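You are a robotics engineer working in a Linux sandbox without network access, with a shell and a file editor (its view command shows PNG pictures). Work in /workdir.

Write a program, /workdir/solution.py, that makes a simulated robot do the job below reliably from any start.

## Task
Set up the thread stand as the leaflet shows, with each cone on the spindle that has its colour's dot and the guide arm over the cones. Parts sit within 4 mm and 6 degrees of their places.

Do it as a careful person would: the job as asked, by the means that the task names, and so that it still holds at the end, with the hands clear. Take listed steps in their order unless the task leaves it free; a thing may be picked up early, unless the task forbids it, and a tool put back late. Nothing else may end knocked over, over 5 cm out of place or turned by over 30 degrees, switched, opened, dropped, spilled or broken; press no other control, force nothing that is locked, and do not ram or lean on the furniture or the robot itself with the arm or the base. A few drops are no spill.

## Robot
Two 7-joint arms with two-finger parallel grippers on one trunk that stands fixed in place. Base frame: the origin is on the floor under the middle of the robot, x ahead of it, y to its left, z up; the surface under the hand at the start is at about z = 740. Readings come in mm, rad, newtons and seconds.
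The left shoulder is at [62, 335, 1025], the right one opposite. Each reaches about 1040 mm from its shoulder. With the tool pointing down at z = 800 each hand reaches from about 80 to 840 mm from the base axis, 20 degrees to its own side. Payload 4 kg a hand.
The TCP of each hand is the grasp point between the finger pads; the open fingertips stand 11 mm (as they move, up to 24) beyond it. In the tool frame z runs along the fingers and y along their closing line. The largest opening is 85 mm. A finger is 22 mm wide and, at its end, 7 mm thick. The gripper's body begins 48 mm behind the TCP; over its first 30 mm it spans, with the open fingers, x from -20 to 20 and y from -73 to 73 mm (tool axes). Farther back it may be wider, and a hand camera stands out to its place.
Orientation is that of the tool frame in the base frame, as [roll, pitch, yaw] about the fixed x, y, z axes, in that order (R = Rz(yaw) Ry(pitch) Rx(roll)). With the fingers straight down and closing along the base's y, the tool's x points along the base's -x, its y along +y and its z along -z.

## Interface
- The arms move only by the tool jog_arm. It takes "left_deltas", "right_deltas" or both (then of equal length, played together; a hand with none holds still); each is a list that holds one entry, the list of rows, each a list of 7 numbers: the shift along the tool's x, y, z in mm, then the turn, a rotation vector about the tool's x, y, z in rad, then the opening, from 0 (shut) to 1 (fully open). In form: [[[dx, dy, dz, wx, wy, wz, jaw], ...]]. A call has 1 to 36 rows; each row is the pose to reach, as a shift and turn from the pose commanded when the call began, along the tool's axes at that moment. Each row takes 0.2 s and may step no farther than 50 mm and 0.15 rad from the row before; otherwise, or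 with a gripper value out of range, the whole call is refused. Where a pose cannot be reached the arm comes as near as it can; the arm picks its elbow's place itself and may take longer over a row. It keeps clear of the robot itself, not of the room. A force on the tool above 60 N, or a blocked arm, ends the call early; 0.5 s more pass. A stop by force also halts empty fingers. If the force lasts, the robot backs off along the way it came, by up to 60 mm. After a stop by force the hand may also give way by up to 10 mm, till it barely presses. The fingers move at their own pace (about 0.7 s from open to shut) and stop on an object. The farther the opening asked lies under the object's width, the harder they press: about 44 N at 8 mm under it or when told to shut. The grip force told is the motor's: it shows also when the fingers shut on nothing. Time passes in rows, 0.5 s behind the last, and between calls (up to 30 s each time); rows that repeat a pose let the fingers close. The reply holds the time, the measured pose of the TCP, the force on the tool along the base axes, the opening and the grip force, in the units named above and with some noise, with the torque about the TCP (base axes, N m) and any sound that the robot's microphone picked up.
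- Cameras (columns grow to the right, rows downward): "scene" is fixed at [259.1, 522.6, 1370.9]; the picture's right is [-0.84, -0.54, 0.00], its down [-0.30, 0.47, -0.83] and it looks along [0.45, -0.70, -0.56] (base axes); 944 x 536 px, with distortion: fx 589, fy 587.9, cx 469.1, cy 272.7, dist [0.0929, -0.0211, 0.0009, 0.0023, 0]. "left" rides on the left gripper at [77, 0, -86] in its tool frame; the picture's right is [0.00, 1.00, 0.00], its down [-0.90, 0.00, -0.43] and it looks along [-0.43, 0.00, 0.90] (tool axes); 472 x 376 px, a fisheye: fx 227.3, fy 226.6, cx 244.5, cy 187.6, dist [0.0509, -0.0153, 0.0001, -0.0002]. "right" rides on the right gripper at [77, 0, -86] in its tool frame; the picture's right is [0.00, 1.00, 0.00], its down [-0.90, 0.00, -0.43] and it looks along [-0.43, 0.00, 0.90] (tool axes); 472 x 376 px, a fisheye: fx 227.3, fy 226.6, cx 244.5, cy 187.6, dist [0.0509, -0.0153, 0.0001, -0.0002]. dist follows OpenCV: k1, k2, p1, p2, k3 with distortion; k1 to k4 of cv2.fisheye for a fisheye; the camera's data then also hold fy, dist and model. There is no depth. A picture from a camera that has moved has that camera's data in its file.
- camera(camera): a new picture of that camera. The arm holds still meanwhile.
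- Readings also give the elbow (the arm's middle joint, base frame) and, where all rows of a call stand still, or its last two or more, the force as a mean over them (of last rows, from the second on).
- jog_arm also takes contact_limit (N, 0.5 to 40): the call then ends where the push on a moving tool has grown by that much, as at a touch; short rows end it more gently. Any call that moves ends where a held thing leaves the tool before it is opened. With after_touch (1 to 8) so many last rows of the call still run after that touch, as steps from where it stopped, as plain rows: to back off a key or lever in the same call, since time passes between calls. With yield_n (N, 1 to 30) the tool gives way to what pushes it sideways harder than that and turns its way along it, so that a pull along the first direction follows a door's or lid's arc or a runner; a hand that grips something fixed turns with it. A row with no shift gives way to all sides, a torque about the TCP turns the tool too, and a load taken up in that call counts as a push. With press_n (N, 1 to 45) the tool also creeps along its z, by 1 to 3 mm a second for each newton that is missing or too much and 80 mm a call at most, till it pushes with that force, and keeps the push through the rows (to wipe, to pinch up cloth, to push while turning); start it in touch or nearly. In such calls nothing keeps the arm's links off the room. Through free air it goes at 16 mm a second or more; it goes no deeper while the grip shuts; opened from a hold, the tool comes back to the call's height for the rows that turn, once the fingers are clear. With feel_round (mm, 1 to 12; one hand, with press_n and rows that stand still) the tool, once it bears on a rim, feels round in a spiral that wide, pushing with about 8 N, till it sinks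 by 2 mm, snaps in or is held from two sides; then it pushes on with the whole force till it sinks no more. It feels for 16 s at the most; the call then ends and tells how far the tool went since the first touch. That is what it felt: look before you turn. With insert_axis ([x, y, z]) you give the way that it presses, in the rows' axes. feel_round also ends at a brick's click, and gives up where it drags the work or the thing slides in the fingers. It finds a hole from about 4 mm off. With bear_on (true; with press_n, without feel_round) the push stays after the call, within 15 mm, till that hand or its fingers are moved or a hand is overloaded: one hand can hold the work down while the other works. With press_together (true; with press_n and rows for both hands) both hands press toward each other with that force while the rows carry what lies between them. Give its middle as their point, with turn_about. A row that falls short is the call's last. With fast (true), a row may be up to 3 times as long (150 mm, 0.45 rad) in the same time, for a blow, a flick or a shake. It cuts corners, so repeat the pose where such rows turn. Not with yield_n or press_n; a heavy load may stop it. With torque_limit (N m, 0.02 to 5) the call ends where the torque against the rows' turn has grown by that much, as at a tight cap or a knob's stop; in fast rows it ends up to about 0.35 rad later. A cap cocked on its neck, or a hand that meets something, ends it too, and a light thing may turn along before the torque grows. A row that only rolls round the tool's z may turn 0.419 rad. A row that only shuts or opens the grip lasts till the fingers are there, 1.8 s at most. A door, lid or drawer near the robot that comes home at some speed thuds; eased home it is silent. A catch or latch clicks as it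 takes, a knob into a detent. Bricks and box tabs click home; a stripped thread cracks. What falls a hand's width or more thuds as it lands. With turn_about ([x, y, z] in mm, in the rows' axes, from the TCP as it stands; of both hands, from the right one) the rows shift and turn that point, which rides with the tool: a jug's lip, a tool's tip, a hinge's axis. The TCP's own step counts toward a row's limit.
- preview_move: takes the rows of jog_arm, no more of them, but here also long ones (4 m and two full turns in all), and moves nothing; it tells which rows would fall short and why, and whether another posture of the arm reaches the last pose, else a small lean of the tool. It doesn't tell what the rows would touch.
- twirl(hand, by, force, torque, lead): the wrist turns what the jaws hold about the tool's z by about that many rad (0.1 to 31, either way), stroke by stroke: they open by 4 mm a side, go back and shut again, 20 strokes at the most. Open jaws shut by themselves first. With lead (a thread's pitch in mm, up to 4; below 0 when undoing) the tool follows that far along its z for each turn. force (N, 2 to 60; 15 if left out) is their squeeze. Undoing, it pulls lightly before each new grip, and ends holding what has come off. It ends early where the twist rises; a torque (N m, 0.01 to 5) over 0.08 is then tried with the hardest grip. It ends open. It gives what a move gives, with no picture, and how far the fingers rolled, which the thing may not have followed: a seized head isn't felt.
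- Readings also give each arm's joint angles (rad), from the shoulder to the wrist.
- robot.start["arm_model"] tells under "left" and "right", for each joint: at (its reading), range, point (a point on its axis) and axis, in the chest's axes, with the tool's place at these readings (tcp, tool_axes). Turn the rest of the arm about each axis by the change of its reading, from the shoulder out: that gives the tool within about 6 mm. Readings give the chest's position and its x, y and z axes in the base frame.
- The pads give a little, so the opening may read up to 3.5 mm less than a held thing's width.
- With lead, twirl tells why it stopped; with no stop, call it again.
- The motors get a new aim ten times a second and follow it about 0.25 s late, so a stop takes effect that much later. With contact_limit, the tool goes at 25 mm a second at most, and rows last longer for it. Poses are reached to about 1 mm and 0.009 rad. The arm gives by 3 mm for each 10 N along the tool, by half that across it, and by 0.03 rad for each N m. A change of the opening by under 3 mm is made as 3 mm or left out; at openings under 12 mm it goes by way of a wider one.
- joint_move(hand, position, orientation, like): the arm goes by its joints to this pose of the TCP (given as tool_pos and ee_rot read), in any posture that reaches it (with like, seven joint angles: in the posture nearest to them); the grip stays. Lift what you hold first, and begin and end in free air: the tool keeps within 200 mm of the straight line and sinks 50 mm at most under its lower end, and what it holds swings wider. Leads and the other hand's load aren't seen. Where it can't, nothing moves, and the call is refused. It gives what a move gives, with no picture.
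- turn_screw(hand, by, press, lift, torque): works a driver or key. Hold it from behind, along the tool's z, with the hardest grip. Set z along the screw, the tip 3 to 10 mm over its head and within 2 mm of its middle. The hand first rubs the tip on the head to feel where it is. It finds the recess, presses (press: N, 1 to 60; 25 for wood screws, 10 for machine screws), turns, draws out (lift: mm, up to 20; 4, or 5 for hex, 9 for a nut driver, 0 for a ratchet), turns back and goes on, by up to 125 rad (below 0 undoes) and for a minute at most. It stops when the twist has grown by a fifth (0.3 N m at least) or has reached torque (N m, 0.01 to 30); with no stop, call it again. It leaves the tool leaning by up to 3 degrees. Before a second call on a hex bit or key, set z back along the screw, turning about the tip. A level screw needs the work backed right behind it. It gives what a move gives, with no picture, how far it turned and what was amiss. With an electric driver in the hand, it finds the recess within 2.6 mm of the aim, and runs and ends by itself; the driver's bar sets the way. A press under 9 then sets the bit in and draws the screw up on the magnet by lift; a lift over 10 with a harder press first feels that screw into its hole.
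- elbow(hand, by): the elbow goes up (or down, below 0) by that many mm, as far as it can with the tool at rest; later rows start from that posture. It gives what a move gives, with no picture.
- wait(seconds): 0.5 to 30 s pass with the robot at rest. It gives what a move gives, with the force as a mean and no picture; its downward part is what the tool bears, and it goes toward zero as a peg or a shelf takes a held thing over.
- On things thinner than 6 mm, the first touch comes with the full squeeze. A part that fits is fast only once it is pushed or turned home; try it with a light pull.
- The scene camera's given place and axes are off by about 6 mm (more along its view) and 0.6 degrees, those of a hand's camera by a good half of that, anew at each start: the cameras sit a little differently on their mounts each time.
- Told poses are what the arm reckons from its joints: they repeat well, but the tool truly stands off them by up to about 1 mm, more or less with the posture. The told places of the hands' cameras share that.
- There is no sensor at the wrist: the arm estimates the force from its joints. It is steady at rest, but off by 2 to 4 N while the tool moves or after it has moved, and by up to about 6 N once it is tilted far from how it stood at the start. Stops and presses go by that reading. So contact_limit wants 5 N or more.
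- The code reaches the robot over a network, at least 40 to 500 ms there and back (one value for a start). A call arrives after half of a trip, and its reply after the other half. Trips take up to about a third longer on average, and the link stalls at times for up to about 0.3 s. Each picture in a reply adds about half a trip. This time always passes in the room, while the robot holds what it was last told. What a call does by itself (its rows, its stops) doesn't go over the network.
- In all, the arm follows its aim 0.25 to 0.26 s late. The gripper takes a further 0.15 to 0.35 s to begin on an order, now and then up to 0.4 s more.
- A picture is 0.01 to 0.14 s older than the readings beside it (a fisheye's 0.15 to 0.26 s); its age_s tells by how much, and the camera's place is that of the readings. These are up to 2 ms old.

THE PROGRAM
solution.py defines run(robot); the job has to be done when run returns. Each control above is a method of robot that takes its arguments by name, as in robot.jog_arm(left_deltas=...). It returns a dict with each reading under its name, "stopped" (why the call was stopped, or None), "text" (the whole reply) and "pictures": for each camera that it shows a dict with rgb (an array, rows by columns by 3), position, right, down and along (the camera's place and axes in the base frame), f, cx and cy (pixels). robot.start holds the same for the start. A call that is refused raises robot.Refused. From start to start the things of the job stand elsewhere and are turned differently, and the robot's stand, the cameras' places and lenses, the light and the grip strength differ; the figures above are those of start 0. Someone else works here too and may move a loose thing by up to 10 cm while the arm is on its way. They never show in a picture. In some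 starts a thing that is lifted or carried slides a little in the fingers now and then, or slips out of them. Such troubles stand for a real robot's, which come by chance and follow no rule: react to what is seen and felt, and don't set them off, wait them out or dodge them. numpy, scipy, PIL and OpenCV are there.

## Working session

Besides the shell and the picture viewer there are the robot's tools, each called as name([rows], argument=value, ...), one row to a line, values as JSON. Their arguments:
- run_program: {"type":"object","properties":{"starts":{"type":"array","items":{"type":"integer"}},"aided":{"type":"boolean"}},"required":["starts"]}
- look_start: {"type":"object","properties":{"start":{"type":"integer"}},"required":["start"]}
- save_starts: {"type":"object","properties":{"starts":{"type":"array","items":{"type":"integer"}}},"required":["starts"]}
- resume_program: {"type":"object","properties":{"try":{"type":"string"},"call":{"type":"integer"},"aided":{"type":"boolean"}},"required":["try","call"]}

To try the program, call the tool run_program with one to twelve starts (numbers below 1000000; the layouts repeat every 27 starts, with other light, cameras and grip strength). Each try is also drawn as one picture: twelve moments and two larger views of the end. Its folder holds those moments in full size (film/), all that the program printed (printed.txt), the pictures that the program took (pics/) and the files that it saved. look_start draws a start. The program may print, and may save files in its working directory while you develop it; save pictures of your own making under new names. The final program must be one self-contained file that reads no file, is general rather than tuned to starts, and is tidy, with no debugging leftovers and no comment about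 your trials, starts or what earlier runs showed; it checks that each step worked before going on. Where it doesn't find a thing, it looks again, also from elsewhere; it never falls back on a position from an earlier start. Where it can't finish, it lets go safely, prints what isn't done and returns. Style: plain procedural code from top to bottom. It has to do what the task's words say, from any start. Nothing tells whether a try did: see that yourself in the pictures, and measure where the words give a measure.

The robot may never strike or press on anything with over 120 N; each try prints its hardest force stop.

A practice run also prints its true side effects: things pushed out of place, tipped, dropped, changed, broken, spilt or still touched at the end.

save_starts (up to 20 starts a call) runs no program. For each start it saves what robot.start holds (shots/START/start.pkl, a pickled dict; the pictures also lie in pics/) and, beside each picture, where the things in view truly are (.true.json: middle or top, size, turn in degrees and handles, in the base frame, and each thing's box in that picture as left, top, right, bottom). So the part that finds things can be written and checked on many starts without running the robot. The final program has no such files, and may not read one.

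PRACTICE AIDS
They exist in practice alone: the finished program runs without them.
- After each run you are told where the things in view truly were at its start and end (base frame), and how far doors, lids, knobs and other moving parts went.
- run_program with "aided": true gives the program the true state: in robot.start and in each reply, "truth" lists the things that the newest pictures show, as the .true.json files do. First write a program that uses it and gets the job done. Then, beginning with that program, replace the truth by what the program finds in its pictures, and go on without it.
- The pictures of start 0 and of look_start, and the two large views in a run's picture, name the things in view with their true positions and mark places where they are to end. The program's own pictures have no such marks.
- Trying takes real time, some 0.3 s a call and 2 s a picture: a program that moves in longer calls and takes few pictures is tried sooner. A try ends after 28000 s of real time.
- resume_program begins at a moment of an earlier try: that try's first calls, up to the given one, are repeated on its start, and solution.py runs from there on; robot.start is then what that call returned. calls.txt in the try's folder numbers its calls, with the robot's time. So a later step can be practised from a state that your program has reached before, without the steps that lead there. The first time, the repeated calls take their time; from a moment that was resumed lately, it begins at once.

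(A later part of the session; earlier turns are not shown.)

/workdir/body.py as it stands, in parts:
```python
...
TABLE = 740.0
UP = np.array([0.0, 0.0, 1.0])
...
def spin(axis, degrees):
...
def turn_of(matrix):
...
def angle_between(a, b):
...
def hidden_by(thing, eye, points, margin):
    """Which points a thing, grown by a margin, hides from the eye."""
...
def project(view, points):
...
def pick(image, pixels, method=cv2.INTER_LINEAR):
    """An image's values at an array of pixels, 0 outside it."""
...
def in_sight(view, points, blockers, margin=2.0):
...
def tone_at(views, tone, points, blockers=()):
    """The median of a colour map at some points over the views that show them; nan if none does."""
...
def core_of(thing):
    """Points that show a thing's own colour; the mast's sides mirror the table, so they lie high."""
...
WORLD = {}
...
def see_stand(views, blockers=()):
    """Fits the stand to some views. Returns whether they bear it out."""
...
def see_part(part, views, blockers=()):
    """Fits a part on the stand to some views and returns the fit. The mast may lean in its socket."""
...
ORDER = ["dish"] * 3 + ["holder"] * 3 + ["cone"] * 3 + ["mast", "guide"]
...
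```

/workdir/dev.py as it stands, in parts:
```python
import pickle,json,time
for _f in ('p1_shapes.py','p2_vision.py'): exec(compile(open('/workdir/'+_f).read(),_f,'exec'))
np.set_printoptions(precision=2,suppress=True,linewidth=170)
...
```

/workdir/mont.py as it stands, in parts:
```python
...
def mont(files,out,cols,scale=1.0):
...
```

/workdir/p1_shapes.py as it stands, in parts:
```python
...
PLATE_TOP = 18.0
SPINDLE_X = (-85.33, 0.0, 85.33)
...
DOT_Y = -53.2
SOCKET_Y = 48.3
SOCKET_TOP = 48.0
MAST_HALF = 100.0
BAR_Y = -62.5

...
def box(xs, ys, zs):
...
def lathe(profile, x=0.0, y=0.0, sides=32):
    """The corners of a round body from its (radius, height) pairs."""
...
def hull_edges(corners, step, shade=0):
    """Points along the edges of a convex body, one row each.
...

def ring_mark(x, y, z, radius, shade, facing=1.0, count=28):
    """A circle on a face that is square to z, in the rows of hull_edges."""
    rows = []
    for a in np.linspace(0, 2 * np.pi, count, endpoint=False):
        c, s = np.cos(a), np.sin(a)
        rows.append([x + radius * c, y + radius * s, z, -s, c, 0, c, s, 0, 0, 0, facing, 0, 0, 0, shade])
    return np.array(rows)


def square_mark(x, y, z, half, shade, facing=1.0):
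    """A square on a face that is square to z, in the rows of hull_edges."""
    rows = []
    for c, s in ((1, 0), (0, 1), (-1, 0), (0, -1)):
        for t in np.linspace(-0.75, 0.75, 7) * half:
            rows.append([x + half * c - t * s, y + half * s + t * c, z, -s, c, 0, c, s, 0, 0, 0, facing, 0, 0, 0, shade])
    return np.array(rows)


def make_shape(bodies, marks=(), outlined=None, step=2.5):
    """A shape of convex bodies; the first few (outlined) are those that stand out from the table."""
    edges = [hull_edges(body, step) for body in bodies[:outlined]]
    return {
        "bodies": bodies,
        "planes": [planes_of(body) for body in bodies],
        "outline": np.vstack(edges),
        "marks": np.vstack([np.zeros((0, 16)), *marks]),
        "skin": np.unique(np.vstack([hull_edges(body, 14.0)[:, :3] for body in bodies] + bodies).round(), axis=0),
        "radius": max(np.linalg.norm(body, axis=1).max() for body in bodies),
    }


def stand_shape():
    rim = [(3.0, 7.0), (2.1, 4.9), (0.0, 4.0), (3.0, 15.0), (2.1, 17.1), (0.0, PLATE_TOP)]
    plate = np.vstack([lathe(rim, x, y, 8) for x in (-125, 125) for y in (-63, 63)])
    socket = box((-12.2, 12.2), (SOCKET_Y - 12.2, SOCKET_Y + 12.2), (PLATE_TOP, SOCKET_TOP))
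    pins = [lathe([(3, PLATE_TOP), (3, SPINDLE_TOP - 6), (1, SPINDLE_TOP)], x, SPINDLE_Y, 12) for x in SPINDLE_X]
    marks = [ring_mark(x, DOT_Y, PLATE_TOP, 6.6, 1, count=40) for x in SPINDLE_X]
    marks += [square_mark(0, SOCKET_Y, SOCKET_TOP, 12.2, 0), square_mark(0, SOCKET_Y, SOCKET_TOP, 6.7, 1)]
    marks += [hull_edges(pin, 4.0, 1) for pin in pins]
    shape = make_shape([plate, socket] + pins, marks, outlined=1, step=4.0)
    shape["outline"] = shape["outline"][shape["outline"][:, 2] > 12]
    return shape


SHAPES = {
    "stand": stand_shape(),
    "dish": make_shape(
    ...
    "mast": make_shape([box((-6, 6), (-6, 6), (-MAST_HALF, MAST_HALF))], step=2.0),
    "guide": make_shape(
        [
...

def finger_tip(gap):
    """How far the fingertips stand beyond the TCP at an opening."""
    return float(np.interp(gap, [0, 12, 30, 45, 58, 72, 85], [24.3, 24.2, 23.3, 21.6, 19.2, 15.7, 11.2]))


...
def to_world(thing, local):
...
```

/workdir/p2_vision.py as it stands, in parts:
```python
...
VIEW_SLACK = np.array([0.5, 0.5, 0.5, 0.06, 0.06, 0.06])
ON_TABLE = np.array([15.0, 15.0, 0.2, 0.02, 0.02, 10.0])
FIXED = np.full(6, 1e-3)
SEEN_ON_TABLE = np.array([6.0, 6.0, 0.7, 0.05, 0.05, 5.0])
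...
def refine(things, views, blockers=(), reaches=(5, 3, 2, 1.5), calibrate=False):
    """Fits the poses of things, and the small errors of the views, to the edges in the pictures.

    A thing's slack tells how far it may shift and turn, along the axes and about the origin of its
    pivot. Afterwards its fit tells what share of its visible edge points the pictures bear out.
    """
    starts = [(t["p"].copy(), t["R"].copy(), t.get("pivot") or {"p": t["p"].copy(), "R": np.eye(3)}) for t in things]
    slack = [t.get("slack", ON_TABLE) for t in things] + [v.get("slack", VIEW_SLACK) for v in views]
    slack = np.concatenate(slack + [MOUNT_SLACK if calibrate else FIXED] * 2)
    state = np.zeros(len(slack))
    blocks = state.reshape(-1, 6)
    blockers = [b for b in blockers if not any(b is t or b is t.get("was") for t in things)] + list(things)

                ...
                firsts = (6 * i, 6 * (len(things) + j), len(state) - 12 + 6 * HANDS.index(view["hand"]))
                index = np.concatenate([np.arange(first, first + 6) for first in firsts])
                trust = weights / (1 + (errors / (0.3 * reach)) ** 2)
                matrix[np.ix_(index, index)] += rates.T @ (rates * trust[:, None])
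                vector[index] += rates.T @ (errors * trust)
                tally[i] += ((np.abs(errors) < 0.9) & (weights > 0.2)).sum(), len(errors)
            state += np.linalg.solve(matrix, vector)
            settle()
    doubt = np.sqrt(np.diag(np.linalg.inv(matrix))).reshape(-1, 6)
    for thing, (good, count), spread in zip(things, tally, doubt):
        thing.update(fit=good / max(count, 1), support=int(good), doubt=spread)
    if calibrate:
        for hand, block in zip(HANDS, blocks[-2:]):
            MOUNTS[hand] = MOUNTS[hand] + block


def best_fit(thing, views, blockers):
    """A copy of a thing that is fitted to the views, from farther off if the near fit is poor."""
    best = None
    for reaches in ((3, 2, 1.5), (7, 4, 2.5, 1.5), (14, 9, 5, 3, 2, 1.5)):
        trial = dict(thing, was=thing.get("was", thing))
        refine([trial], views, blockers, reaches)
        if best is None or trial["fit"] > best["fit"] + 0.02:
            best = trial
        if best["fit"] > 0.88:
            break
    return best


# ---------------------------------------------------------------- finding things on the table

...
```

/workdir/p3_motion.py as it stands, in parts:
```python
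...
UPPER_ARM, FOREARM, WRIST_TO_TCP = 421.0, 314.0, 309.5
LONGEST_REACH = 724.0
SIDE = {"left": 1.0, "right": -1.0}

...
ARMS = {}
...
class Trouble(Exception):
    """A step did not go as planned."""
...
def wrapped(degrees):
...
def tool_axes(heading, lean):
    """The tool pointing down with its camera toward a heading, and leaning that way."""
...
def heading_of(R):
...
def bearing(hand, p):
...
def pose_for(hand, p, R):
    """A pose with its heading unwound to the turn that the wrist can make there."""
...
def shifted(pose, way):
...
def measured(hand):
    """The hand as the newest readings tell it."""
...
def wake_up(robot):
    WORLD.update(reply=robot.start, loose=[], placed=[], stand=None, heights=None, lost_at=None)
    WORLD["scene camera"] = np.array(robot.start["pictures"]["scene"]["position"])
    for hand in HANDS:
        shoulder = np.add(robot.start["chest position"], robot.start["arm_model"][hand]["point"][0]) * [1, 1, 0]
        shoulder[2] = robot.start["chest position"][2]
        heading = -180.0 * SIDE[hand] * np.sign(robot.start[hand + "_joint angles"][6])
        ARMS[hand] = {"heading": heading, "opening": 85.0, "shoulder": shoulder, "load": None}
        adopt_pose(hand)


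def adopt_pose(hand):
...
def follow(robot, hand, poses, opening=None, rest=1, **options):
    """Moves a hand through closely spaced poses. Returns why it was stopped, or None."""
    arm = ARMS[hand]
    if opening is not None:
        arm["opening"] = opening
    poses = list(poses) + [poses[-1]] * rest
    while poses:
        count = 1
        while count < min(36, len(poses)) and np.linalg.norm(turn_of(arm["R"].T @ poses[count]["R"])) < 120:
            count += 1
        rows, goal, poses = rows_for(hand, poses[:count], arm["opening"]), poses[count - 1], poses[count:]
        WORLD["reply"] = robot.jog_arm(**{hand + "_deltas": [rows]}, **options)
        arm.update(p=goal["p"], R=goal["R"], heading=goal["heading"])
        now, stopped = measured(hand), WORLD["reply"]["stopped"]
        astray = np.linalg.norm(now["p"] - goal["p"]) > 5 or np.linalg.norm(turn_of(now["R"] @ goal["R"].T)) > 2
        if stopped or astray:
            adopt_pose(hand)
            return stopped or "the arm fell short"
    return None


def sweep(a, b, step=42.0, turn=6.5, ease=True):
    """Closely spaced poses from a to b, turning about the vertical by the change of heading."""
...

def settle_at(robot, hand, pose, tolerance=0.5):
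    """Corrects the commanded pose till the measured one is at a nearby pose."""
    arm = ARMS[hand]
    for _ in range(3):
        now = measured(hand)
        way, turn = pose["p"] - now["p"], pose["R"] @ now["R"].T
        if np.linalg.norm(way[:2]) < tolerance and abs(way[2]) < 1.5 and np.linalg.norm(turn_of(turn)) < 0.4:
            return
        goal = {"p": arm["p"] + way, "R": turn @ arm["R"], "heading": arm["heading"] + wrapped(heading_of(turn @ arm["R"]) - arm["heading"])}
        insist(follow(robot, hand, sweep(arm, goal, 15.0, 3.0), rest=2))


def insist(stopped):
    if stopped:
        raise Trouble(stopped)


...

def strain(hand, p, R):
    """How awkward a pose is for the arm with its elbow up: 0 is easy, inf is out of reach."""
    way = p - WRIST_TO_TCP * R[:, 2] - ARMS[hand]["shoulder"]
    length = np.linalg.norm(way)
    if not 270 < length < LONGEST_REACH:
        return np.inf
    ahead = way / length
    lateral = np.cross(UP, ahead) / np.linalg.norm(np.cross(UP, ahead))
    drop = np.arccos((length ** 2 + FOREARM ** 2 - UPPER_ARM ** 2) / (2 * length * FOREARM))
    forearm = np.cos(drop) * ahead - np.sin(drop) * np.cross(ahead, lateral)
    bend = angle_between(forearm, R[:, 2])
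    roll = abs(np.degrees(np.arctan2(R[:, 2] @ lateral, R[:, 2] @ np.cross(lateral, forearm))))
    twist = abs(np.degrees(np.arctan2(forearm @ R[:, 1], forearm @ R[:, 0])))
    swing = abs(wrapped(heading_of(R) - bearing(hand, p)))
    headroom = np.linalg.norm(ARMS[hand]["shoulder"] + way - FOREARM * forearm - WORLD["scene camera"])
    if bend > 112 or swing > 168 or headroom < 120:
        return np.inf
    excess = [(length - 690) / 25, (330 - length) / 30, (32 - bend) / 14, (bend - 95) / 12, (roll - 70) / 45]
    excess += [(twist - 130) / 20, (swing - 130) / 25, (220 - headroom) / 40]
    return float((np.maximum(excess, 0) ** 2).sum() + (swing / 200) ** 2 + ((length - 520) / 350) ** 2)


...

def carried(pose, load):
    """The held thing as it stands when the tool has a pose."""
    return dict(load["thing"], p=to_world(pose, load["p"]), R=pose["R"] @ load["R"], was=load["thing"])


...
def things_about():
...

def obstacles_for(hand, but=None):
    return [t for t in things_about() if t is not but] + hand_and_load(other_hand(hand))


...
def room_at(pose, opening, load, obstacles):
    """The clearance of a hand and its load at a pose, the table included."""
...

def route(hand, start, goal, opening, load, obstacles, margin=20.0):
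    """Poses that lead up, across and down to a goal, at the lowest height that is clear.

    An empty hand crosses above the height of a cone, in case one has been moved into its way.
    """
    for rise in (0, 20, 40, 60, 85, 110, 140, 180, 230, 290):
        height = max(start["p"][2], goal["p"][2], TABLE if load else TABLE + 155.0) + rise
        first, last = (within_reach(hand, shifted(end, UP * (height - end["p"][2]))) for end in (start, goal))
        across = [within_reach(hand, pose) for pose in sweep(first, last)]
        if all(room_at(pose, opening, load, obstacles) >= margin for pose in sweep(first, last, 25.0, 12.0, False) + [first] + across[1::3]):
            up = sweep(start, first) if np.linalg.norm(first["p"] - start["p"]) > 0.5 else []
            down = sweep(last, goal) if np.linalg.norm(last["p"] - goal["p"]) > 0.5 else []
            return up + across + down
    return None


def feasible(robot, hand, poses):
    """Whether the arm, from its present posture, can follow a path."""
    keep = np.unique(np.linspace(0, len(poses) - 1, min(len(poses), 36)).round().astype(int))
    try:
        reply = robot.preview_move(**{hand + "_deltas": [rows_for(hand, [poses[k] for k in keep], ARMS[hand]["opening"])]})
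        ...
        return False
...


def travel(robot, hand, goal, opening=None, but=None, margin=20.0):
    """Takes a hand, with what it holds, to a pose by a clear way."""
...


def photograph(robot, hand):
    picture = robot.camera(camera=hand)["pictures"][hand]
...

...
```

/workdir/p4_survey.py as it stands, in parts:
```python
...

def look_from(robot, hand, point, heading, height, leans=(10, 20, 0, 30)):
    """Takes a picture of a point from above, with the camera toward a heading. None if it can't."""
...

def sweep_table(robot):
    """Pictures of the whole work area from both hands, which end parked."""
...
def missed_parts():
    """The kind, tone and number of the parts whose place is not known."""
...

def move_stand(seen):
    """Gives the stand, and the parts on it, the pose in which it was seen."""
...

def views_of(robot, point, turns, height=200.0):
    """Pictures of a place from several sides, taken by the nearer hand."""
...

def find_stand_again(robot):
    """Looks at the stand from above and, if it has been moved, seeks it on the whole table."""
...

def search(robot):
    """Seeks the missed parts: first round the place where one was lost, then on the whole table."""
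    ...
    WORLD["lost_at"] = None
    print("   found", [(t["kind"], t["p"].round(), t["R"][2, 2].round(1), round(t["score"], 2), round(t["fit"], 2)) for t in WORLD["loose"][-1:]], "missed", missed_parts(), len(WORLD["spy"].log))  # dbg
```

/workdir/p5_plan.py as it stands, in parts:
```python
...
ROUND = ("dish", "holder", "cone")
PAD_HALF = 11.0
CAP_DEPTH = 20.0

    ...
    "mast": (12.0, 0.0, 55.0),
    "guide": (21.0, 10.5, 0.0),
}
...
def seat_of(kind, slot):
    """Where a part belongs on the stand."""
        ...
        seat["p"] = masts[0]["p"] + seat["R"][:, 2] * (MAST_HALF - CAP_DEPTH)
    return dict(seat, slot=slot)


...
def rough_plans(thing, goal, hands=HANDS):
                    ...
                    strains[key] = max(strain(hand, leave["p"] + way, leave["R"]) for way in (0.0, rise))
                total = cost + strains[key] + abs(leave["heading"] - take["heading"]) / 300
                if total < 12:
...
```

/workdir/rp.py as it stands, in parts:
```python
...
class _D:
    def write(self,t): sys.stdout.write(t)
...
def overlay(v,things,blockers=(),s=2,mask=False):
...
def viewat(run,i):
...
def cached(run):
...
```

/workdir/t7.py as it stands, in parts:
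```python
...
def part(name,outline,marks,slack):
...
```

View /workdir/v/a.png

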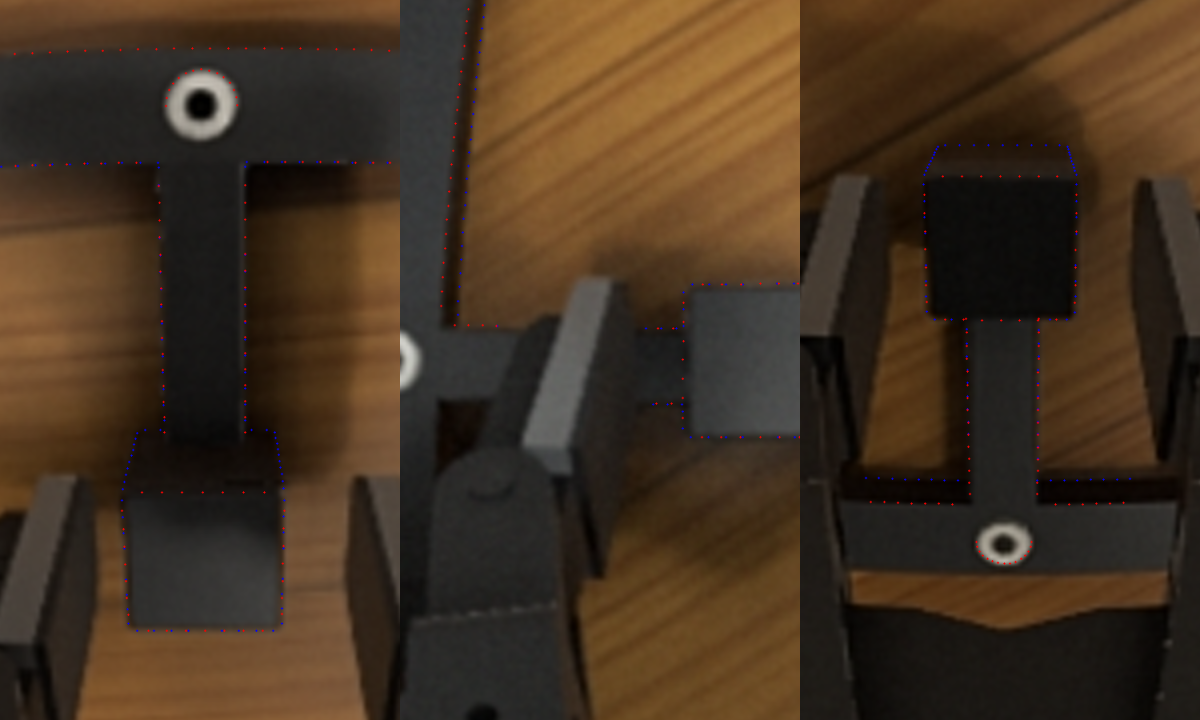

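```bash
cd /workdir && python3 - <<'E'
import re
s=open('p1_shapes.py').read()
old=s[s.index('def square_mark'):s.index('def make_shape')]
new='''def polygon_mark(corners, z, shade, step=2.5):
    """A polygon, its corners counterclockwise, on a face that looks up z, in the rows of hull_edges."""
    rows = []
    for a, b in zip(np.array(corners, float), np.roll(corners, -1, 0)):
        length = np.linalg.norm(b - a)
        count, (c, s) = int(np.ceil(length / step)), (b - a) / length
        for share in (np.arange(count) + 0.5) / count:
            rows.append([*(a + share * (b - a)), z, c, s, 0, s, -c, 0, 0, 0, 1, 0, 0, 0, shade])
    return np.array(rows)


def square(half, y=0.0):
    return [(-half, y - half), (half, y - half), (half, y + half), (-half, y + half)]


'''
s=s.replace(old,new)
s=s.replace('SOCKET_Y = 48.3','SOCKET_Y = 48.0').replace('BAR_Y = -62.5','BAR_Y = -62.0')
s=s.replace('[square_mark(0, SOCKET_Y, SOCKET_TOP, 12.2, 0), square_mark(0, SOCKET_Y, SOCKET_TOP, 6.7, 1)]','[polygon_mark(square(half, SOCKET_Y), SOCKET_TOP, shade) for half, shade in ((12.2, 0), (6.7, 1))]')
old=s[s.index('    "guide": make_shape('):s.index('def finger_tip')]
s=s.replace(old,'''    "guide": guide_shape(),
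}


''')
s=s.replace('SHAPES = {\n    "stand"','''def guide_shape():
    near, far = BAR_Y + 8, BAR_Y - 8
    bar, stem, cap = box((-100, 100), (far, near), (0, 10)), box((-6, 6), (BAR_Y, 0), (0, 10)), box((-11, 11), (-11, 11), (0, 26))
    tee = [(-100, far), (100, far), (100, near), (6, near), (6, -11), (-6, -11), (-6, near), (-100, near)]
    eyelets = [ring_mark(x, BAR_Y, 10.2, 5.0, -1) for x in SPINDLE_X]
    return make_shape([bar, stem, cap], eyelets + [polygon_mark(tee, 10, 0, 4.0), polygon_mark(square(11), 26, 0, 1.5)])


SHAPES = {
    "stand"''',1)
s=s.replace('def ring_mark(x, y, z, radius, shade, facing=1.0, count=28):\n    """A circle on a face that is square to z,','def ring_mark(x, y, z, radius, shade, count=28):\n    """A circle on a face that looks up z,').replace('0, 0, facing, 0','0, 0, 1, 0')
open('p1_shapes.py','w').write(s)
s=open('p5_plan.py').read()
s=s.replace('CAP_DEPTH = 20.0','CAP_DEPTH = 23.0').replace('"guide": (21.0, 10.5, 0.0)','"guide": (22.0, 11.5, 0.0)')
open('p5_plan.py','w').write(s)
E
cat > t17.py <<'E'
exec(open('/workdir/rp.py').read())
import re,collections,io
DBG=io.StringIO()
res=collections.defaultdict(list)
SPOT={'dish':lathe([(18,1.5)],sides=12),'holder':lathe([(14,4)],sides=12)}
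for s in (1,2,3,5,7,8,9,10):
    run=f'010_start{s}'; cached(run); WORLD['placed']=[]; WORLD['loose']=[]
    for l in open(f'runs/{run}/detail.txt'):
        m=re.match(r'\s+seen (\w+) \[\s*(\S+).* (\d+)$',l)
        if not m: continue
        kind,x,i=m[1],float(m[2]),int(m[3])
        if len(WORLD['placed'])>=len(ORDER) or kind!=ORDER[len(WORLD['placed'])]: continue
        slot=int(np.argmin(np.abs(np.array(SPINDLE_X)-x)))
        if any(p['kind']==kind and p['slot']==slot for p in WORLD['placed']): continue
        v=viewat(run,i); part=seat_of(kind,slot)
        if kind=='cone': part['tone']=WORLD['dots'][slot]
        WORLD['placed'].append(part); see_stand([v])
        cands=[(part,True)]
        if kind in ROUND: cands+=[(dict(seat_of(kind,k),tone=WORLD['dots'][k] if kind=='cone' else 'plain'),False) for k in range(3) if not any(p['kind']==kind and p['slot']==k for p in WORLD['placed'])]
        if len(WORLD['placed']) in (3,6,9,10):
            nk=ORDER[len(WORLD['placed'])]; cands+=[(dict(seat_of(nk,k),tone=WORLD['dots'][k] if nk=='cone' else 'plain'),False) for k in range(3 if nk in ROUND else 1)]
        st=WORLD['stand']
        plate=tone_at([v],'light',to_world(st,box(np.linspace(-115,115,12),(-40,25,55),(PLATE_TOP,))),WORLD['placed'])
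        for c,present in cands:
            keep=dict(c); seen=see_part(c,[v]); c.update(keep)
            k=c['kind']; bl=[p for p in WORLD['placed'] if p is not c and p['slot']!=c['slot']]
            t=tone_at([v],'light',to_world(c,SPOT[k]),bl)/plate if k in SPOT else tone_at([v],c['tone'],core_of(c),bl)
            res[k,present].append((seen['fit'],seen['support'],t))
for k in sorted(res):
    a=np.array(res[k]); print(k,len(a),'fit',np.percentile(a[:,0],(0,10,50,90,100)),'sup',np.percentile(a[:,1],(0,50,100)),'tone',np.nanpercentile(a[:,2],(0,10,50,90,100)))
E
time python3 t17.py
```

```text
('cone', False) 42 fit [0.06 0.13 0.24 0.33 0.7 ] sup [11.  39.5 84. ] tone [0. 0. 0. 0. 0.]
('cone', True) 21 fit [0.79 0.83 0.91 0.94 0.98] sup [145. 204. 219.] tone [0. 0. 1. 1. 1.]
('dish', False) 24 fit [0.   0.   0.04 0.09 0.19] sup [ 0.  5. 16.] tone [0.56 0.78 1.07 1.2  1.31]
('dish', True) 24 fit [0.61 0.85 0.94 0.98 0.99] sup [ 91. 131. 165.] tone [0.26 0.28 0.43 0.48 0.5 ]
('guide', False) 6 fit [0.11 0.14 0.2  0.26 0.28] sup [ 59. 104. 148.] tone [0. 0. 0. 1. 1.]
('guide', True) 6 fit [0.82 0.83 0.87 0.95 0.98] sup [196. 227. 522.] tone [1. 1. 1. 1. 1.]
('holder', False) 48 fit [0.   0.   0.22 0.43 0.75] sup [ 0.  7. 21.] tone [0.29 0.36 0.53 0.76 0.93]
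('holder', True) 23 fit [0.4  0.46 0.6  0.73 0.82] sup [16. 24. 32.] tone [0.5  0.52 0.65 0.71 0.8 ]
('mast', False) 7 fit [0.07 0.08 0.27 0.4  0.43] sup [ 6. 25. 80.] tone [0.  0.6 1.  1.  1. ]
('mast', True) 6 fit [0.82 0.85 0.9  0.95 0.96] sup [ 91. 131. 143.] tone [0.76 0.82 1.   1.   1.  ]
real	0m14.157s
user	0m14.019s
sys	0m0.300s
```

```bash
cd /workdir && cat >> t17.py <<'E'
E
python3 - <<'E'
s=open('/workdir/t17.py').read()
s=s.replace("            res[k,present].append((seen['fit'],seen['support'],t))","""            res[k,present].append((seen['fit'],seen['support'],t))
            if k=='cone' and present and t<0.5: print(run,i,c['tone'],WORLD['dots'])
            if k=='holder' and present and slot==0:
                cc=project(v,to_world(st,[-42,-14,40])).astype(int); im=overlay(v,[c],s=3); im=cv2.copyMakeBorder(im,300,300,300,300,0); ims.append(im[cc[1]*3+120:cc[1]*3+480,cc[0]*3+120:cc[0]*3+480])""").replace("res=collections","ims=[]\nres=collections")+"mont(ims,'v/a.png',4,1.0)\n"
open('/workdir/t17.py','w').write(s)
E
python3 t17.py | head -5
```

```text
010_start2 210 yellow ['yellow', 'green', 'pink']
010_start2 227 green ['yellow', 'green', 'pink']
010_start5 202 pink ['yellow', 'green', 'pink']
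('cone', False) 42 fit [0.06 0.13 0.24 0.33 0.7 ] sup [11.  39.5 84. ] tone [0. 0. 0. 0. 0.]
('cone', True) 21 fit [0.79 0.83 0.91 0.94 0.98] sup [145. 204. 219.] tone [0. 0. 1. 1. 1.]
```

View /workdir/v/a.png

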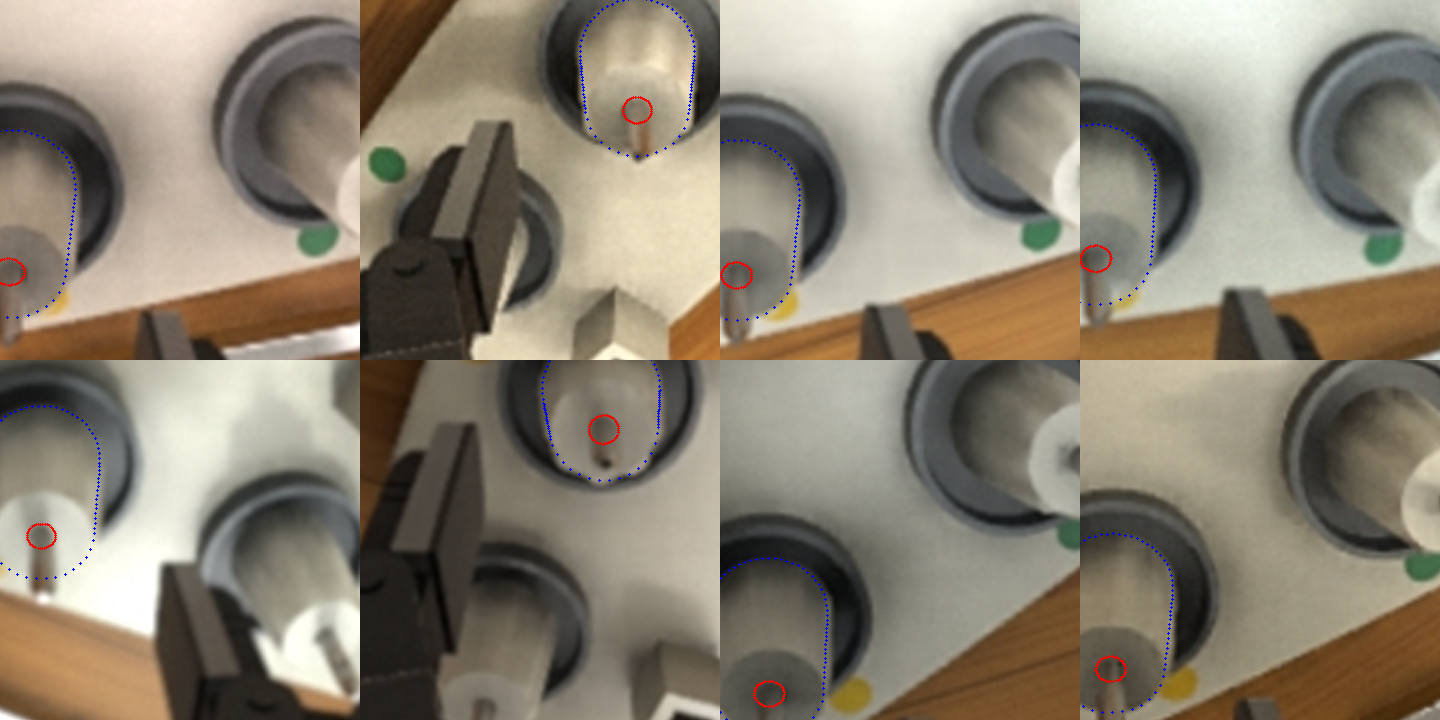

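```bash
cd /workdir && python3 - <<'E'
s=open('/workdir/t17.py').read()
a=s.index("            t=tone_at"); b=s.index("for k in sorted(res)")
s=s[:a]+'''            if k=='holder':
                spots=to_world(c,lathe([(10,0),(16,0),(22,1),(27.5,7)],sides=24))
                spots=spots[in_sight(v,spots,bl)]
                cov=hidden_by(c,v['p'],spots,-2.0); op=~hidden_by(c,v['p'],spots,2.0)
                if cov.sum()<5 or op.sum()<5: print('few',present,cov.sum(),op.sum()); continue
                f=lambda m,sel: np.median(pick(v['maps'][m],project(v,spots[sel])))
                res[k,present].append((f('light',cov)/f('light',op),f('red',cov)-f('blue',cov)-f('red',op)+f('blue',op),cov.sum()))
            if k=='cone': res[k,present].append((seen['fit'],0,tone_at([v],c['tone'],to_world(c,lathe([(17,40),(17,70)],sides=8)),bl)))
for k in sorted(res):
    a=np.array(res[k]); print(k,len(a),*[np.nanpercentile(a[:,j],(0,10,50,90,100)) for j in range(3)])
'''
open('/workdir/t17.py','w').write(s)
E
python3 t17.py
```

```text
few False 0 0
few False 0 0
few False 0 0
few False 0 22
few False 0 0
few False 0 0
few False 0 12
few False 0 5
few False 0 9
('cone', False) 42 [0.06 0.13 0.24 0.33 0.7 ] [0. 0. 0. 0. 0.] [0. 0. 0. 0. 0.]
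('cone', True) 21 [0.79 0.83 0.91 0.94 0.98] [0. 0. 0. 0. 0.] [0.88 0.99 1.   1.   1.  ]
('holder', False) 39 [0.73 0.88 0.99 1.09 1.19] [-0.02 -0.01 -0.01  0.    0.01] [ 9.  23.6 39.  43.  43. ]
('holder', True) 23 [1.63 1.74 2.01 2.23 2.32] [0.12 0.13 0.16 0.17 0.18] [35.  36.2 41.  42.  43. ]
```

```bash
cd /workdir && mkdir -p old && cp p?_*.py old/ && python3 - <<'E'
def sub(s,a,b,new):
    i=s.index(a); j=s.index(b,i) if b else len(s)
    return s[:i]+new+s[j:]
# ---------------- vision
s=open('p2_vision.py').read()
s=s.replace('thing.update(fit=good / max(count, 1), support=int(good), doubt=spread)','thing.update(fit=good / max(count, 1), shown=int(count))')
s=s.replace('''    doubt = np.sqrt(np.diag(np.linalg.inv(matrix))).reshape(-1, 6)
    for thing, (good, count), spread in zip(things, tally, doubt):''','''    for thing, (good, count) in zip(things, tally):''')
s=s.replace('Afterwards its fit tells what share of its visible edge points the pictures bear out.','Afterwards it tells how many of its edge points are shown, and what share of them fit.')
s=sub(s,'def best_fit','# ---------------------------------------------------------------- finding','''def best_fit(things, views, blockers):
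    """Copies of some things that are fitted to the views, from farther off if the near fit is poor."""
    best, most = None, -1.0
    for reaches in ((3, 2, 1.5), (7, 4, 2.5, 1.5), (14, 9, 5, 3, 2, 1.5)):
        trials = [dict(thing, was=thing.get("was", thing)) for thing in things]
        refine(trials, views, blockers, reaches)
        merit = np.mean([trial["fit"] for trial in trials])
        if merit > most + 0.02:
            best, most = trials, merit
        if most > 0.88:
            break
    return best


''')
s=s.replace('FIXED = np.full(6, 1e-3)','SIDE_VIEW_SLACK = np.array([1.5, 1.5, 1.5, 0.25, 0.25, 0.25])\nON_TABLE_X\nFIXED = np.full(6, 1e-3)').replace('ON_TABLE = np.array([15.0, 15.0, 0.2, 0.02, 0.02, 10.0])\nSIDE','SIDE').replace('ON_TABLE_X','ON_TABLE = np.array([15.0, 15.0, 0.2, 0.02, 0.02, 10.0])')
open('p2_vision.py','w').write(s)

# ---------------- motion
s=open('p3_motion.py').read()
s=s.replace('LONGEST_REACH = 724.0\n','LONGEST_REACH, MOST_BEND = 724.0, 111.0\nCAMERA_AT = np.array([77.0, 0.0, -86.0])\n')
s=s.replace('stand=None, heights=None, lost_at=None)','stand=None, heights=None, lost_at=None, in_doubt=False, failed=[])')
s=sub(s,'        now, stopped = measured(hand), WORLD["reply"]["stopped"]','    return None\n\n\ndef sweep','''        stopped = WORLD["reply"]["stopped"]
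        if stopped or "out of reach" in WORLD["reply"]["text"] or np.linalg.norm(measured(hand)["p"] - goal["p"]) > 15:
            adopt_pose(hand)
            return stopped or "the arm fell short"
''')
s=sub(s,'def settle_at','def insist','''def settle_at(robot, hand, pose, point):
    """Corrects the commanded pose till a point of the tool frame is where a nearby pose has it."""
    arm = ARMS[hand]
    for attempt in range(4):
        now = measured(hand)
        way, turn = to_world(pose, point) - to_world(now, point), pose["R"] @ now["R"].T
        if np.linalg.norm(turn_of(turn)) < (0.7 if attempt else 0.3):
            turn = np.eye(3)
            if np.linalg.norm(way[:2]) < 0.4 and abs(way[2]) < 1.5:
                return
        R = turn @ arm["R"]
        goal = {"p": to_world(arm, point) + way - R @ point, "R": R, "heading": arm["heading"] + wrapped(heading_of(R) - arm["heading"])}
        insist(follow(robot, hand, sweep(arm, goal, 15.0, 3.0), rest=2))


''')
s=sub(s,'def strain','def carried','''def arm_at(hand, p, R):
    """For a tool pose: the way from shoulder to wrist, the forearm with the elbow up, and the elbow's axis."""
    way = p - WRIST_TO_TCP * R[:, 2] - ARMS[hand]["shoulder"]
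    length, level = np.linalg.norm(way), np.hypot(way[0], way[1])
    slope = np.arctan2(way[2], level) - np.arccos(np.clip((length ** 2 + FOREARM ** 2 - UPPER_ARM ** 2) / (2 * length * FOREARM), -1, 1))
    c, s = way[:2] / level
    return way, np.array([c * np.cos(slope), s * np.cos(slope), np.sin(slope)]), np.array([-s, c, 0.0])


def strain(hand, p, R):
    """How awkward a pose is for the arm with its elbow up: 0 is easy, inf is out of reach."""
    way, forearm, lateral = arm_at(hand, p, R)
    length, bend = np.linalg.norm(way), angle_between(forearm, R[:, 2])
    if not 270 < length < LONGEST_REACH or bend > MOST_BEND:
        return np.inf
    roll = abs(np.degrees(np.arctan2(R[:, 2] @ lateral, R[:, 2] @ np.cross(lateral, forearm))))
    twist = abs(np.degrees(np.arctan2(forearm @ R[:, 1], forearm @ R[:, 0])))
    swing = abs(wrapped(heading_of(R) - bearing(hand, p)))
    headroom = np.linalg.norm(ARMS[hand]["shoulder"] + way - FOREARM * forearm - WORLD["scene camera"])
    if swing > 168 or headroom < 120:
        return np.inf
    excess = [(length - 690) / 25, (330 - length) / 30, (32 - bend) / 14, (bend - 95) / 12, (roll - 70) / 45]
    excess += [(twist - 130) / 20, (swing - 130) / 25, (220 - headroom) / 40]
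    return float((np.maximum(excess, 0) ** 2).sum() + (swing / 200) ** 2 + ((length - 520) / 350) ** 2)


def within_reach(hand, pose, least=0.0):
    """The pose, drawn toward the shoulder by so much, and farther if the arm is too short for it."""
    inward = np.cross(UP, arm_at(hand, pose["p"], pose["R"])[2])
    for back in least + np.arange(0.0, 160.0, 4.0):
        way, forearm, _ = arm_at(hand, pose["p"] + back * inward, pose["R"])
        if np.linalg.norm(way) < LONGEST_REACH + 2 and angle_between(forearm, pose["R"][:, 2]) < MOST_BEND + 1:
            break
    return shifted(pose, back * inward)


''')
s=sub(s,'def route','def feasible','''def bowed(hand, poses, bow):
    """Poses within reach, drawn toward the shoulder by up to so much in the middle of their row."""
    return [within_reach(hand, pose, bow * np.sin(np.pi * (k + 1) / len(poses))) for k, pose in enumerate(poses)]


def joined(poses):
    """The poses after the first, with more between them where a step is too long for a row."""
    return [pose for a, b in zip(poses, poses[1:]) for pose in sweep(a, b, 47.0, 8.0, False)]


def route(hand, start, goal, opening, load, obstacles, margin=20.0, bow=0.0):
    """Poses that lead up, across and down to a goal, at the lowest height that is clear. None if none is.

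    An empty hand crosses above the height of a cone, in case one has been moved into its way.
    """
    for rise in (0, 20, 40, 60, 85, 110, 140, 180, 230, 290):
        height = max(start["p"][2], goal["p"][2], TABLE if load else TABLE + 155.0) + rise
        first, last = (shifted(end, UP * (height - end["p"][2])) for end in (start, goal))
        checks = [within_reach(hand, first)] + bowed(hand, sweep(first, last, 22.0, 10.0, False), bow)
        if any(room_at(pose, opening, load, obstacles) < margin for pose in checks):
            continue
        up, down = (sweep(a, b) if abs(a["p"][2] - b["p"][2]) > 0.5 else [] for a, b in ((start, first), (last, goal)))
        for pose, drawn in zip(up + down, bowed(hand, up + down, 0.0)):
            if (drawn["p"] != pose["p"]).any() and room_at(drawn, opening, load, obstacles) < 4.0:
                return None
        return joined([start] + bowed(hand, up, 0.0) + bowed(hand, sweep(first, last), bow) + bowed(hand, down, 0.0) + [goal])
    return None


''')
s=sub(s,'def travel','def photograph','''def travel(robot, hand, goal, opening=None, margin=20.0):
    """Takes a hand, with what it holds, to a pose by a way that is clear and within reach."""
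    arm = ARMS[hand]
    width = measured(hand)["gap"] if opening is None else opening
    for bow in BOWS:
        path = route(hand, arm, goal, width, arm["load"], obstacles_for(hand), margin, bow)
        if path and feasible(robot, hand, path):
            return insist(follow(robot, hand, path, opening))
    raise Trouble(f"no clear way for the {hand} hand")


''')
s=s.replace('''def obstacles_for(hand, but=None):
    return [t for t in things_about() if t is not but] + hand''','''def obstacles_for(hand):
    return things_about() + hand''')
s=s.replace('SIDE = {"left"','BOWS = (0.0, 80.0, 160.0)\nSIDE = {"left"')
open('p3_motion.py','w').write(s)

# ---------------- survey
s=open('p4_survey.py').read()
s=sub(s,'def look_from','def sweep_table','''def photograph_from(robot, hand, options):
    """Takes a picture from the cheapest of some (cost, pose) that the hand gets to. None if it can't."""
    previews = 0
    for cost, pose in sorted(options, key=lambda option: option[0])[:40]:
        if cost > 7 or previews > 4 or room_at(pose, 85.0, None, obstacles_for(hand)) < 20:
            continue
        path = route(hand, ARMS[hand], pose, 85.0, None, obstacles_for(hand))
        previews += 1
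        if path and feasible(robot, hand, path):
            follow(robot, hand, path, 85.0)
            return photograph(robot, hand)
    return None


def look_from(robot, hand, point, heading, height, leans=(10, 20, 0, 30)):
    """Takes a picture of a point from above, with the camera toward a heading. None if it can't."""
    options = []
    inward = -spin("z", bearing(hand, point))[:, 0]
    for (rank, lean), back in itertools.product(enumerate(leans), (0, 40, 80, 120, 170)):
        R = tool_axes(heading, lean)
        eye, along = R @ CAMERA_AT, R @ [-0.5, 0.0, 0.87]
        p = point + along * (TABLE + height + eye[2] - point[2]) / along[2] - eye + back * inward
        options.append((strain(hand, p, R) + 0.2 * rank + back / 60, pose_for(hand, p, R)))
    return photograph_from(robot, hand, options)


def look_across(robot, hand, points, blockers, known):
    """Takes a slanting picture of some points, across the headings along which they were seen already."""
    options, centre = [], points.mean(0)
    for heading, dip, distance in itertools.product(range(0, 360, 15), (32, 42, 55), (230, 290, 370)):
        eye = centre - distance * spin("z", heading) @ spin("y", dip)[:, 0]
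        poses = []
        for lean, askew in itertools.product((85 - dip, 100 - dip), (-25, 0, 25)):
            R = tool_axes(heading + askew, lean)
            poses.append((strain(hand, eye - R @ CAMERA_AT, R) + abs(askew) / 100, pose_for(hand, eye - R @ CAMERA_AT, R)))
        cost, pose = min(poses, key=lambda option: option[0])
        if cost < 5:
            cost += 8 * np.any([hidden_by(blocker, eye, points, 4.0) for blocker in blockers], 0).mean()
            cost += sum(2 * np.cos(np.radians(heading - other)) ** 2 for other in known)
            options.append((cost + (distance - 230) / 150 + (dip - 32) / 30, pose))
    return photograph_from(robot, hand, options)


''')
s=sub(s,'def move_stand','def views_of','')
s=sub(s,'def find_stand_again','def search','')
s=sub(s,'    print("   found"',None,'''    print("   found", [(t["kind"], *t["p"].round().tolist(), float(t["R"][2, 2].round(1)), round(t["score"], 2)) for t in WORLD["loose"][-1:]], missed_parts(), len(WORLD["spy"].log))  # dbg


''')
open('p4_survey.py','w').write(s)

# ---------------- plan
s=open('p5_plan.py').read()
s=s.replace('''                total = cost + strains[key]''','''                    strains[key] += 1.5 * sum(kind == thing["kind"] and h == hand and np.trace(R.T @ leave["R"]) > 2.85 for kind, h, R in WORLD["failed"])
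                total = cost + strains[key]''')
s=s.replace('    return dict(seat, slot=slot)\n','    return dict(seat, slot=slot, tone=WORLD["dots"][slot] if kind == "cone" else "plain")\n')
open('p5_plan.py','w').write(s)
E
python3 tab.py 0 27 | cut -c1-150 | head -30
```

```text
== 0 [538.7, 72.0, 1078.2] [466.3, -279.2, 1020.9] [ 259.1  522.6 1370.9] [ 0.4477 -0.6969 -0.5603] [0.1, -0.1, 1024.8]
    cone dish: 598,139,745  660,23,745  730,214,745 | cone holder: 565,-25,761  760,8,761  766,142,761 | guide arm: 872,-359,753/-163 | overlock cone:
== 1 [499.6, 213.2, 1017.7] [416.5, -194.7, 1112.8] [ 284.8  693.3 1355.9] [ 0.3505 -0.7466 -0.5654] [0.2, -0.2, 1024.8]
    cone dish: 405,97,745  505,250,745  603,184,745 | cone holder: 593,303,761  636,365,761  712,252,761 | guide arm: 705,-198,753/1 | overlock cone: 
== 2 [440.1, 446.4, 1065.0] [376.2, -13.6, 1032.1] [ 210.   179.3 1843. ] [ 0.3048 -0.0859 -0.9485] [0.0, -0.1, 1024.9]
    cone dish: 558,258,745  614,390,745  807,407,745 | cone holder: 400,136,761  502,429,761  659,303,761 | guide arm: 805,-256,753/-87 | guide bar: 5
== 3 [426.6, 171.7, 1109.4] [514.3, -176.1, 1025.8] [ 169.4  703.4 1511.8] [ 0.3952 -0.6584 -0.6406] [-0.1, 0.1, 1024.8]
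    cone dish: 357,-74,745  518,201,745  744,97,745 | cone holder: 369,189,761  643,287,761  671,174,761 | guide arm: 829,-232,753/179 | overlock cone
== 4 [430.2, 162.7, 1098.2] [481.3, -252.8, 1030.5] [ 314.2  782.7 1557.6] [ 0.1665 -0.6958 -0.6986] [-0.0, -0.1, 1024.8]
    cone dish: 397,90,745  569,372,745  695,294,745 | cone holder: 332,182,761  469,343,761  604,237,761 | guide arm: 698,-326,753/-115 | overlock con
== 5 [460.8, 288.4, 1092.6] [447.1, -106.6, 1081.2] [ 201.2  852.1 1909. ] [ 0.3248 -0.5286 -0.7843] [-0.1, 0.2, 1024.8]
    cone dish: 459,206,745  570,422,745  628,214,745 | cone holder: 630,320,761  694,406,761  739,232,761 | guide arm: 871,-233,753/147 | overlock con
== 6 [440.6, 130.4, 1068.3] [479.7, -256.6, 1023.6] [ 314.  -799.7 1531.1] [ 0.3798  0.6646 -0.6434] [-0.1, 0.1, 1024.7]
    cone dish: 407,159,745  512,113,745  553,-13,745 | cone holder: 511,-94,761  621,178,761  738,276,761 | guide arm: 804,-429,753/175 | overlock con
== 7 [435.2, 147.9, 1112.6] [483.7, -247.2, 1043.3] [ 391.5  648.2 1538. ] [ 0.1401 -0.7163 -0.6836] [-0.0, -0.2, 1024.7]
    cone dish: 446,-38,745  721,213,745  741,130,745 | cone holder: 433,62,761  515,115,761  720,62,761 | guide arm: 858,-421,753/47 | overlock cone: 
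== 8 [447.4, 107.2, 1069.1] [493.8, -227.4, 1007.1] [  70.8  685.5 1469.5] [ 0.5066 -0.6122 -0.6071] [-0.0, 0.1, 1024.8]
    cone dish: 369,94,745  457,276,745  685,86,745 | cone holder: 432,-96,761  609,107,761  798,53,761 | guide arm: 901,-364,753/148 | overlock cone: 
== 9 [415.6, 196.0, 1091.6] [520.3, -157.7, 984.8] [ 225.4  686.  1502.1] [ 0.3284 -0.6706 -0.6652] [0.0, 0.1, 1024.7]
    cone dish: 364,192,745  697,271,745  704,364,745 | cone holder: 396,284,761  528,256,761  619,170,761 | guide arm: 649,-371,753/85 | overlock cone
== 10 [436.7, 144.8, 1055.1] [500.4, -213.6, 1047.2] [  124.  -1194.3  1704. ] [ 0.3727  0.7206 -0.5847] [0.1, 0.0, 1024.9]
    cone dish: 333,20,745  580,176,745  701,120,745 | cone holder: 411,151,761  439,20,761  711,201,761 | guide arm: 753,-467,753/-120 | overlock cone
== 11 [511.5, 362.8, 1028.5] [451.3, -89.9, 1036.2] [ 275.8 -786.6 1431.7] [ 0.2951  0.7918 -0.5347] [0.0, 0.1, 1024.7]
    cone dish: 426,295,745  586,260,745  727,137,745 | cone holder: 552,434,761  709,266,761  735,373,761 | guide arm: 816,-238,753/34 | overlock cone
== 12 [501.4, 209.8, 1017.2] [437.5, -141.9, 1069.2] [ 273.3 -886.8 1412.4] [ 0.3959  0.7526 -0.5262] [0.1, 0.1, 1024.8]
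    cone dish: 657,182,745  749,261,745  836,-5,745 | cone holder: 469,-47,761  545,296,761  710,78,761 | guide arm: 876,-388,753/-140 | overlock cone
== 13 [438.5, 138.3, 1051.0] [439.7, -319.3, 1097.9] [ 286.5 -833.2 1501. ] [ 0.2698  0.7195 -0.6399] [-0.1, -0.1, 1024.7]
    cone dish: 411,-144,745  414,9,745  713,157,745 | cone holder: 562,59,761  614,137,761  714,-106,761 | guide arm: 825,-334,753/-166 | overlock con
== 14 [435.3, 326.2, 1060.5] [373.3, -45.3, 1091.9] [ 306.9 -767.6 1423.8] [ 0.2612  0.7887 -0.5564] [0.1, 0.0, 1024.8]
    cone dish: 411,122,745  572,222,745  651,351,745 | cone holder: 430,309,761  692,207,761  693,270,761 | guide arm: 821,-205,753/22 | overlock cone
```

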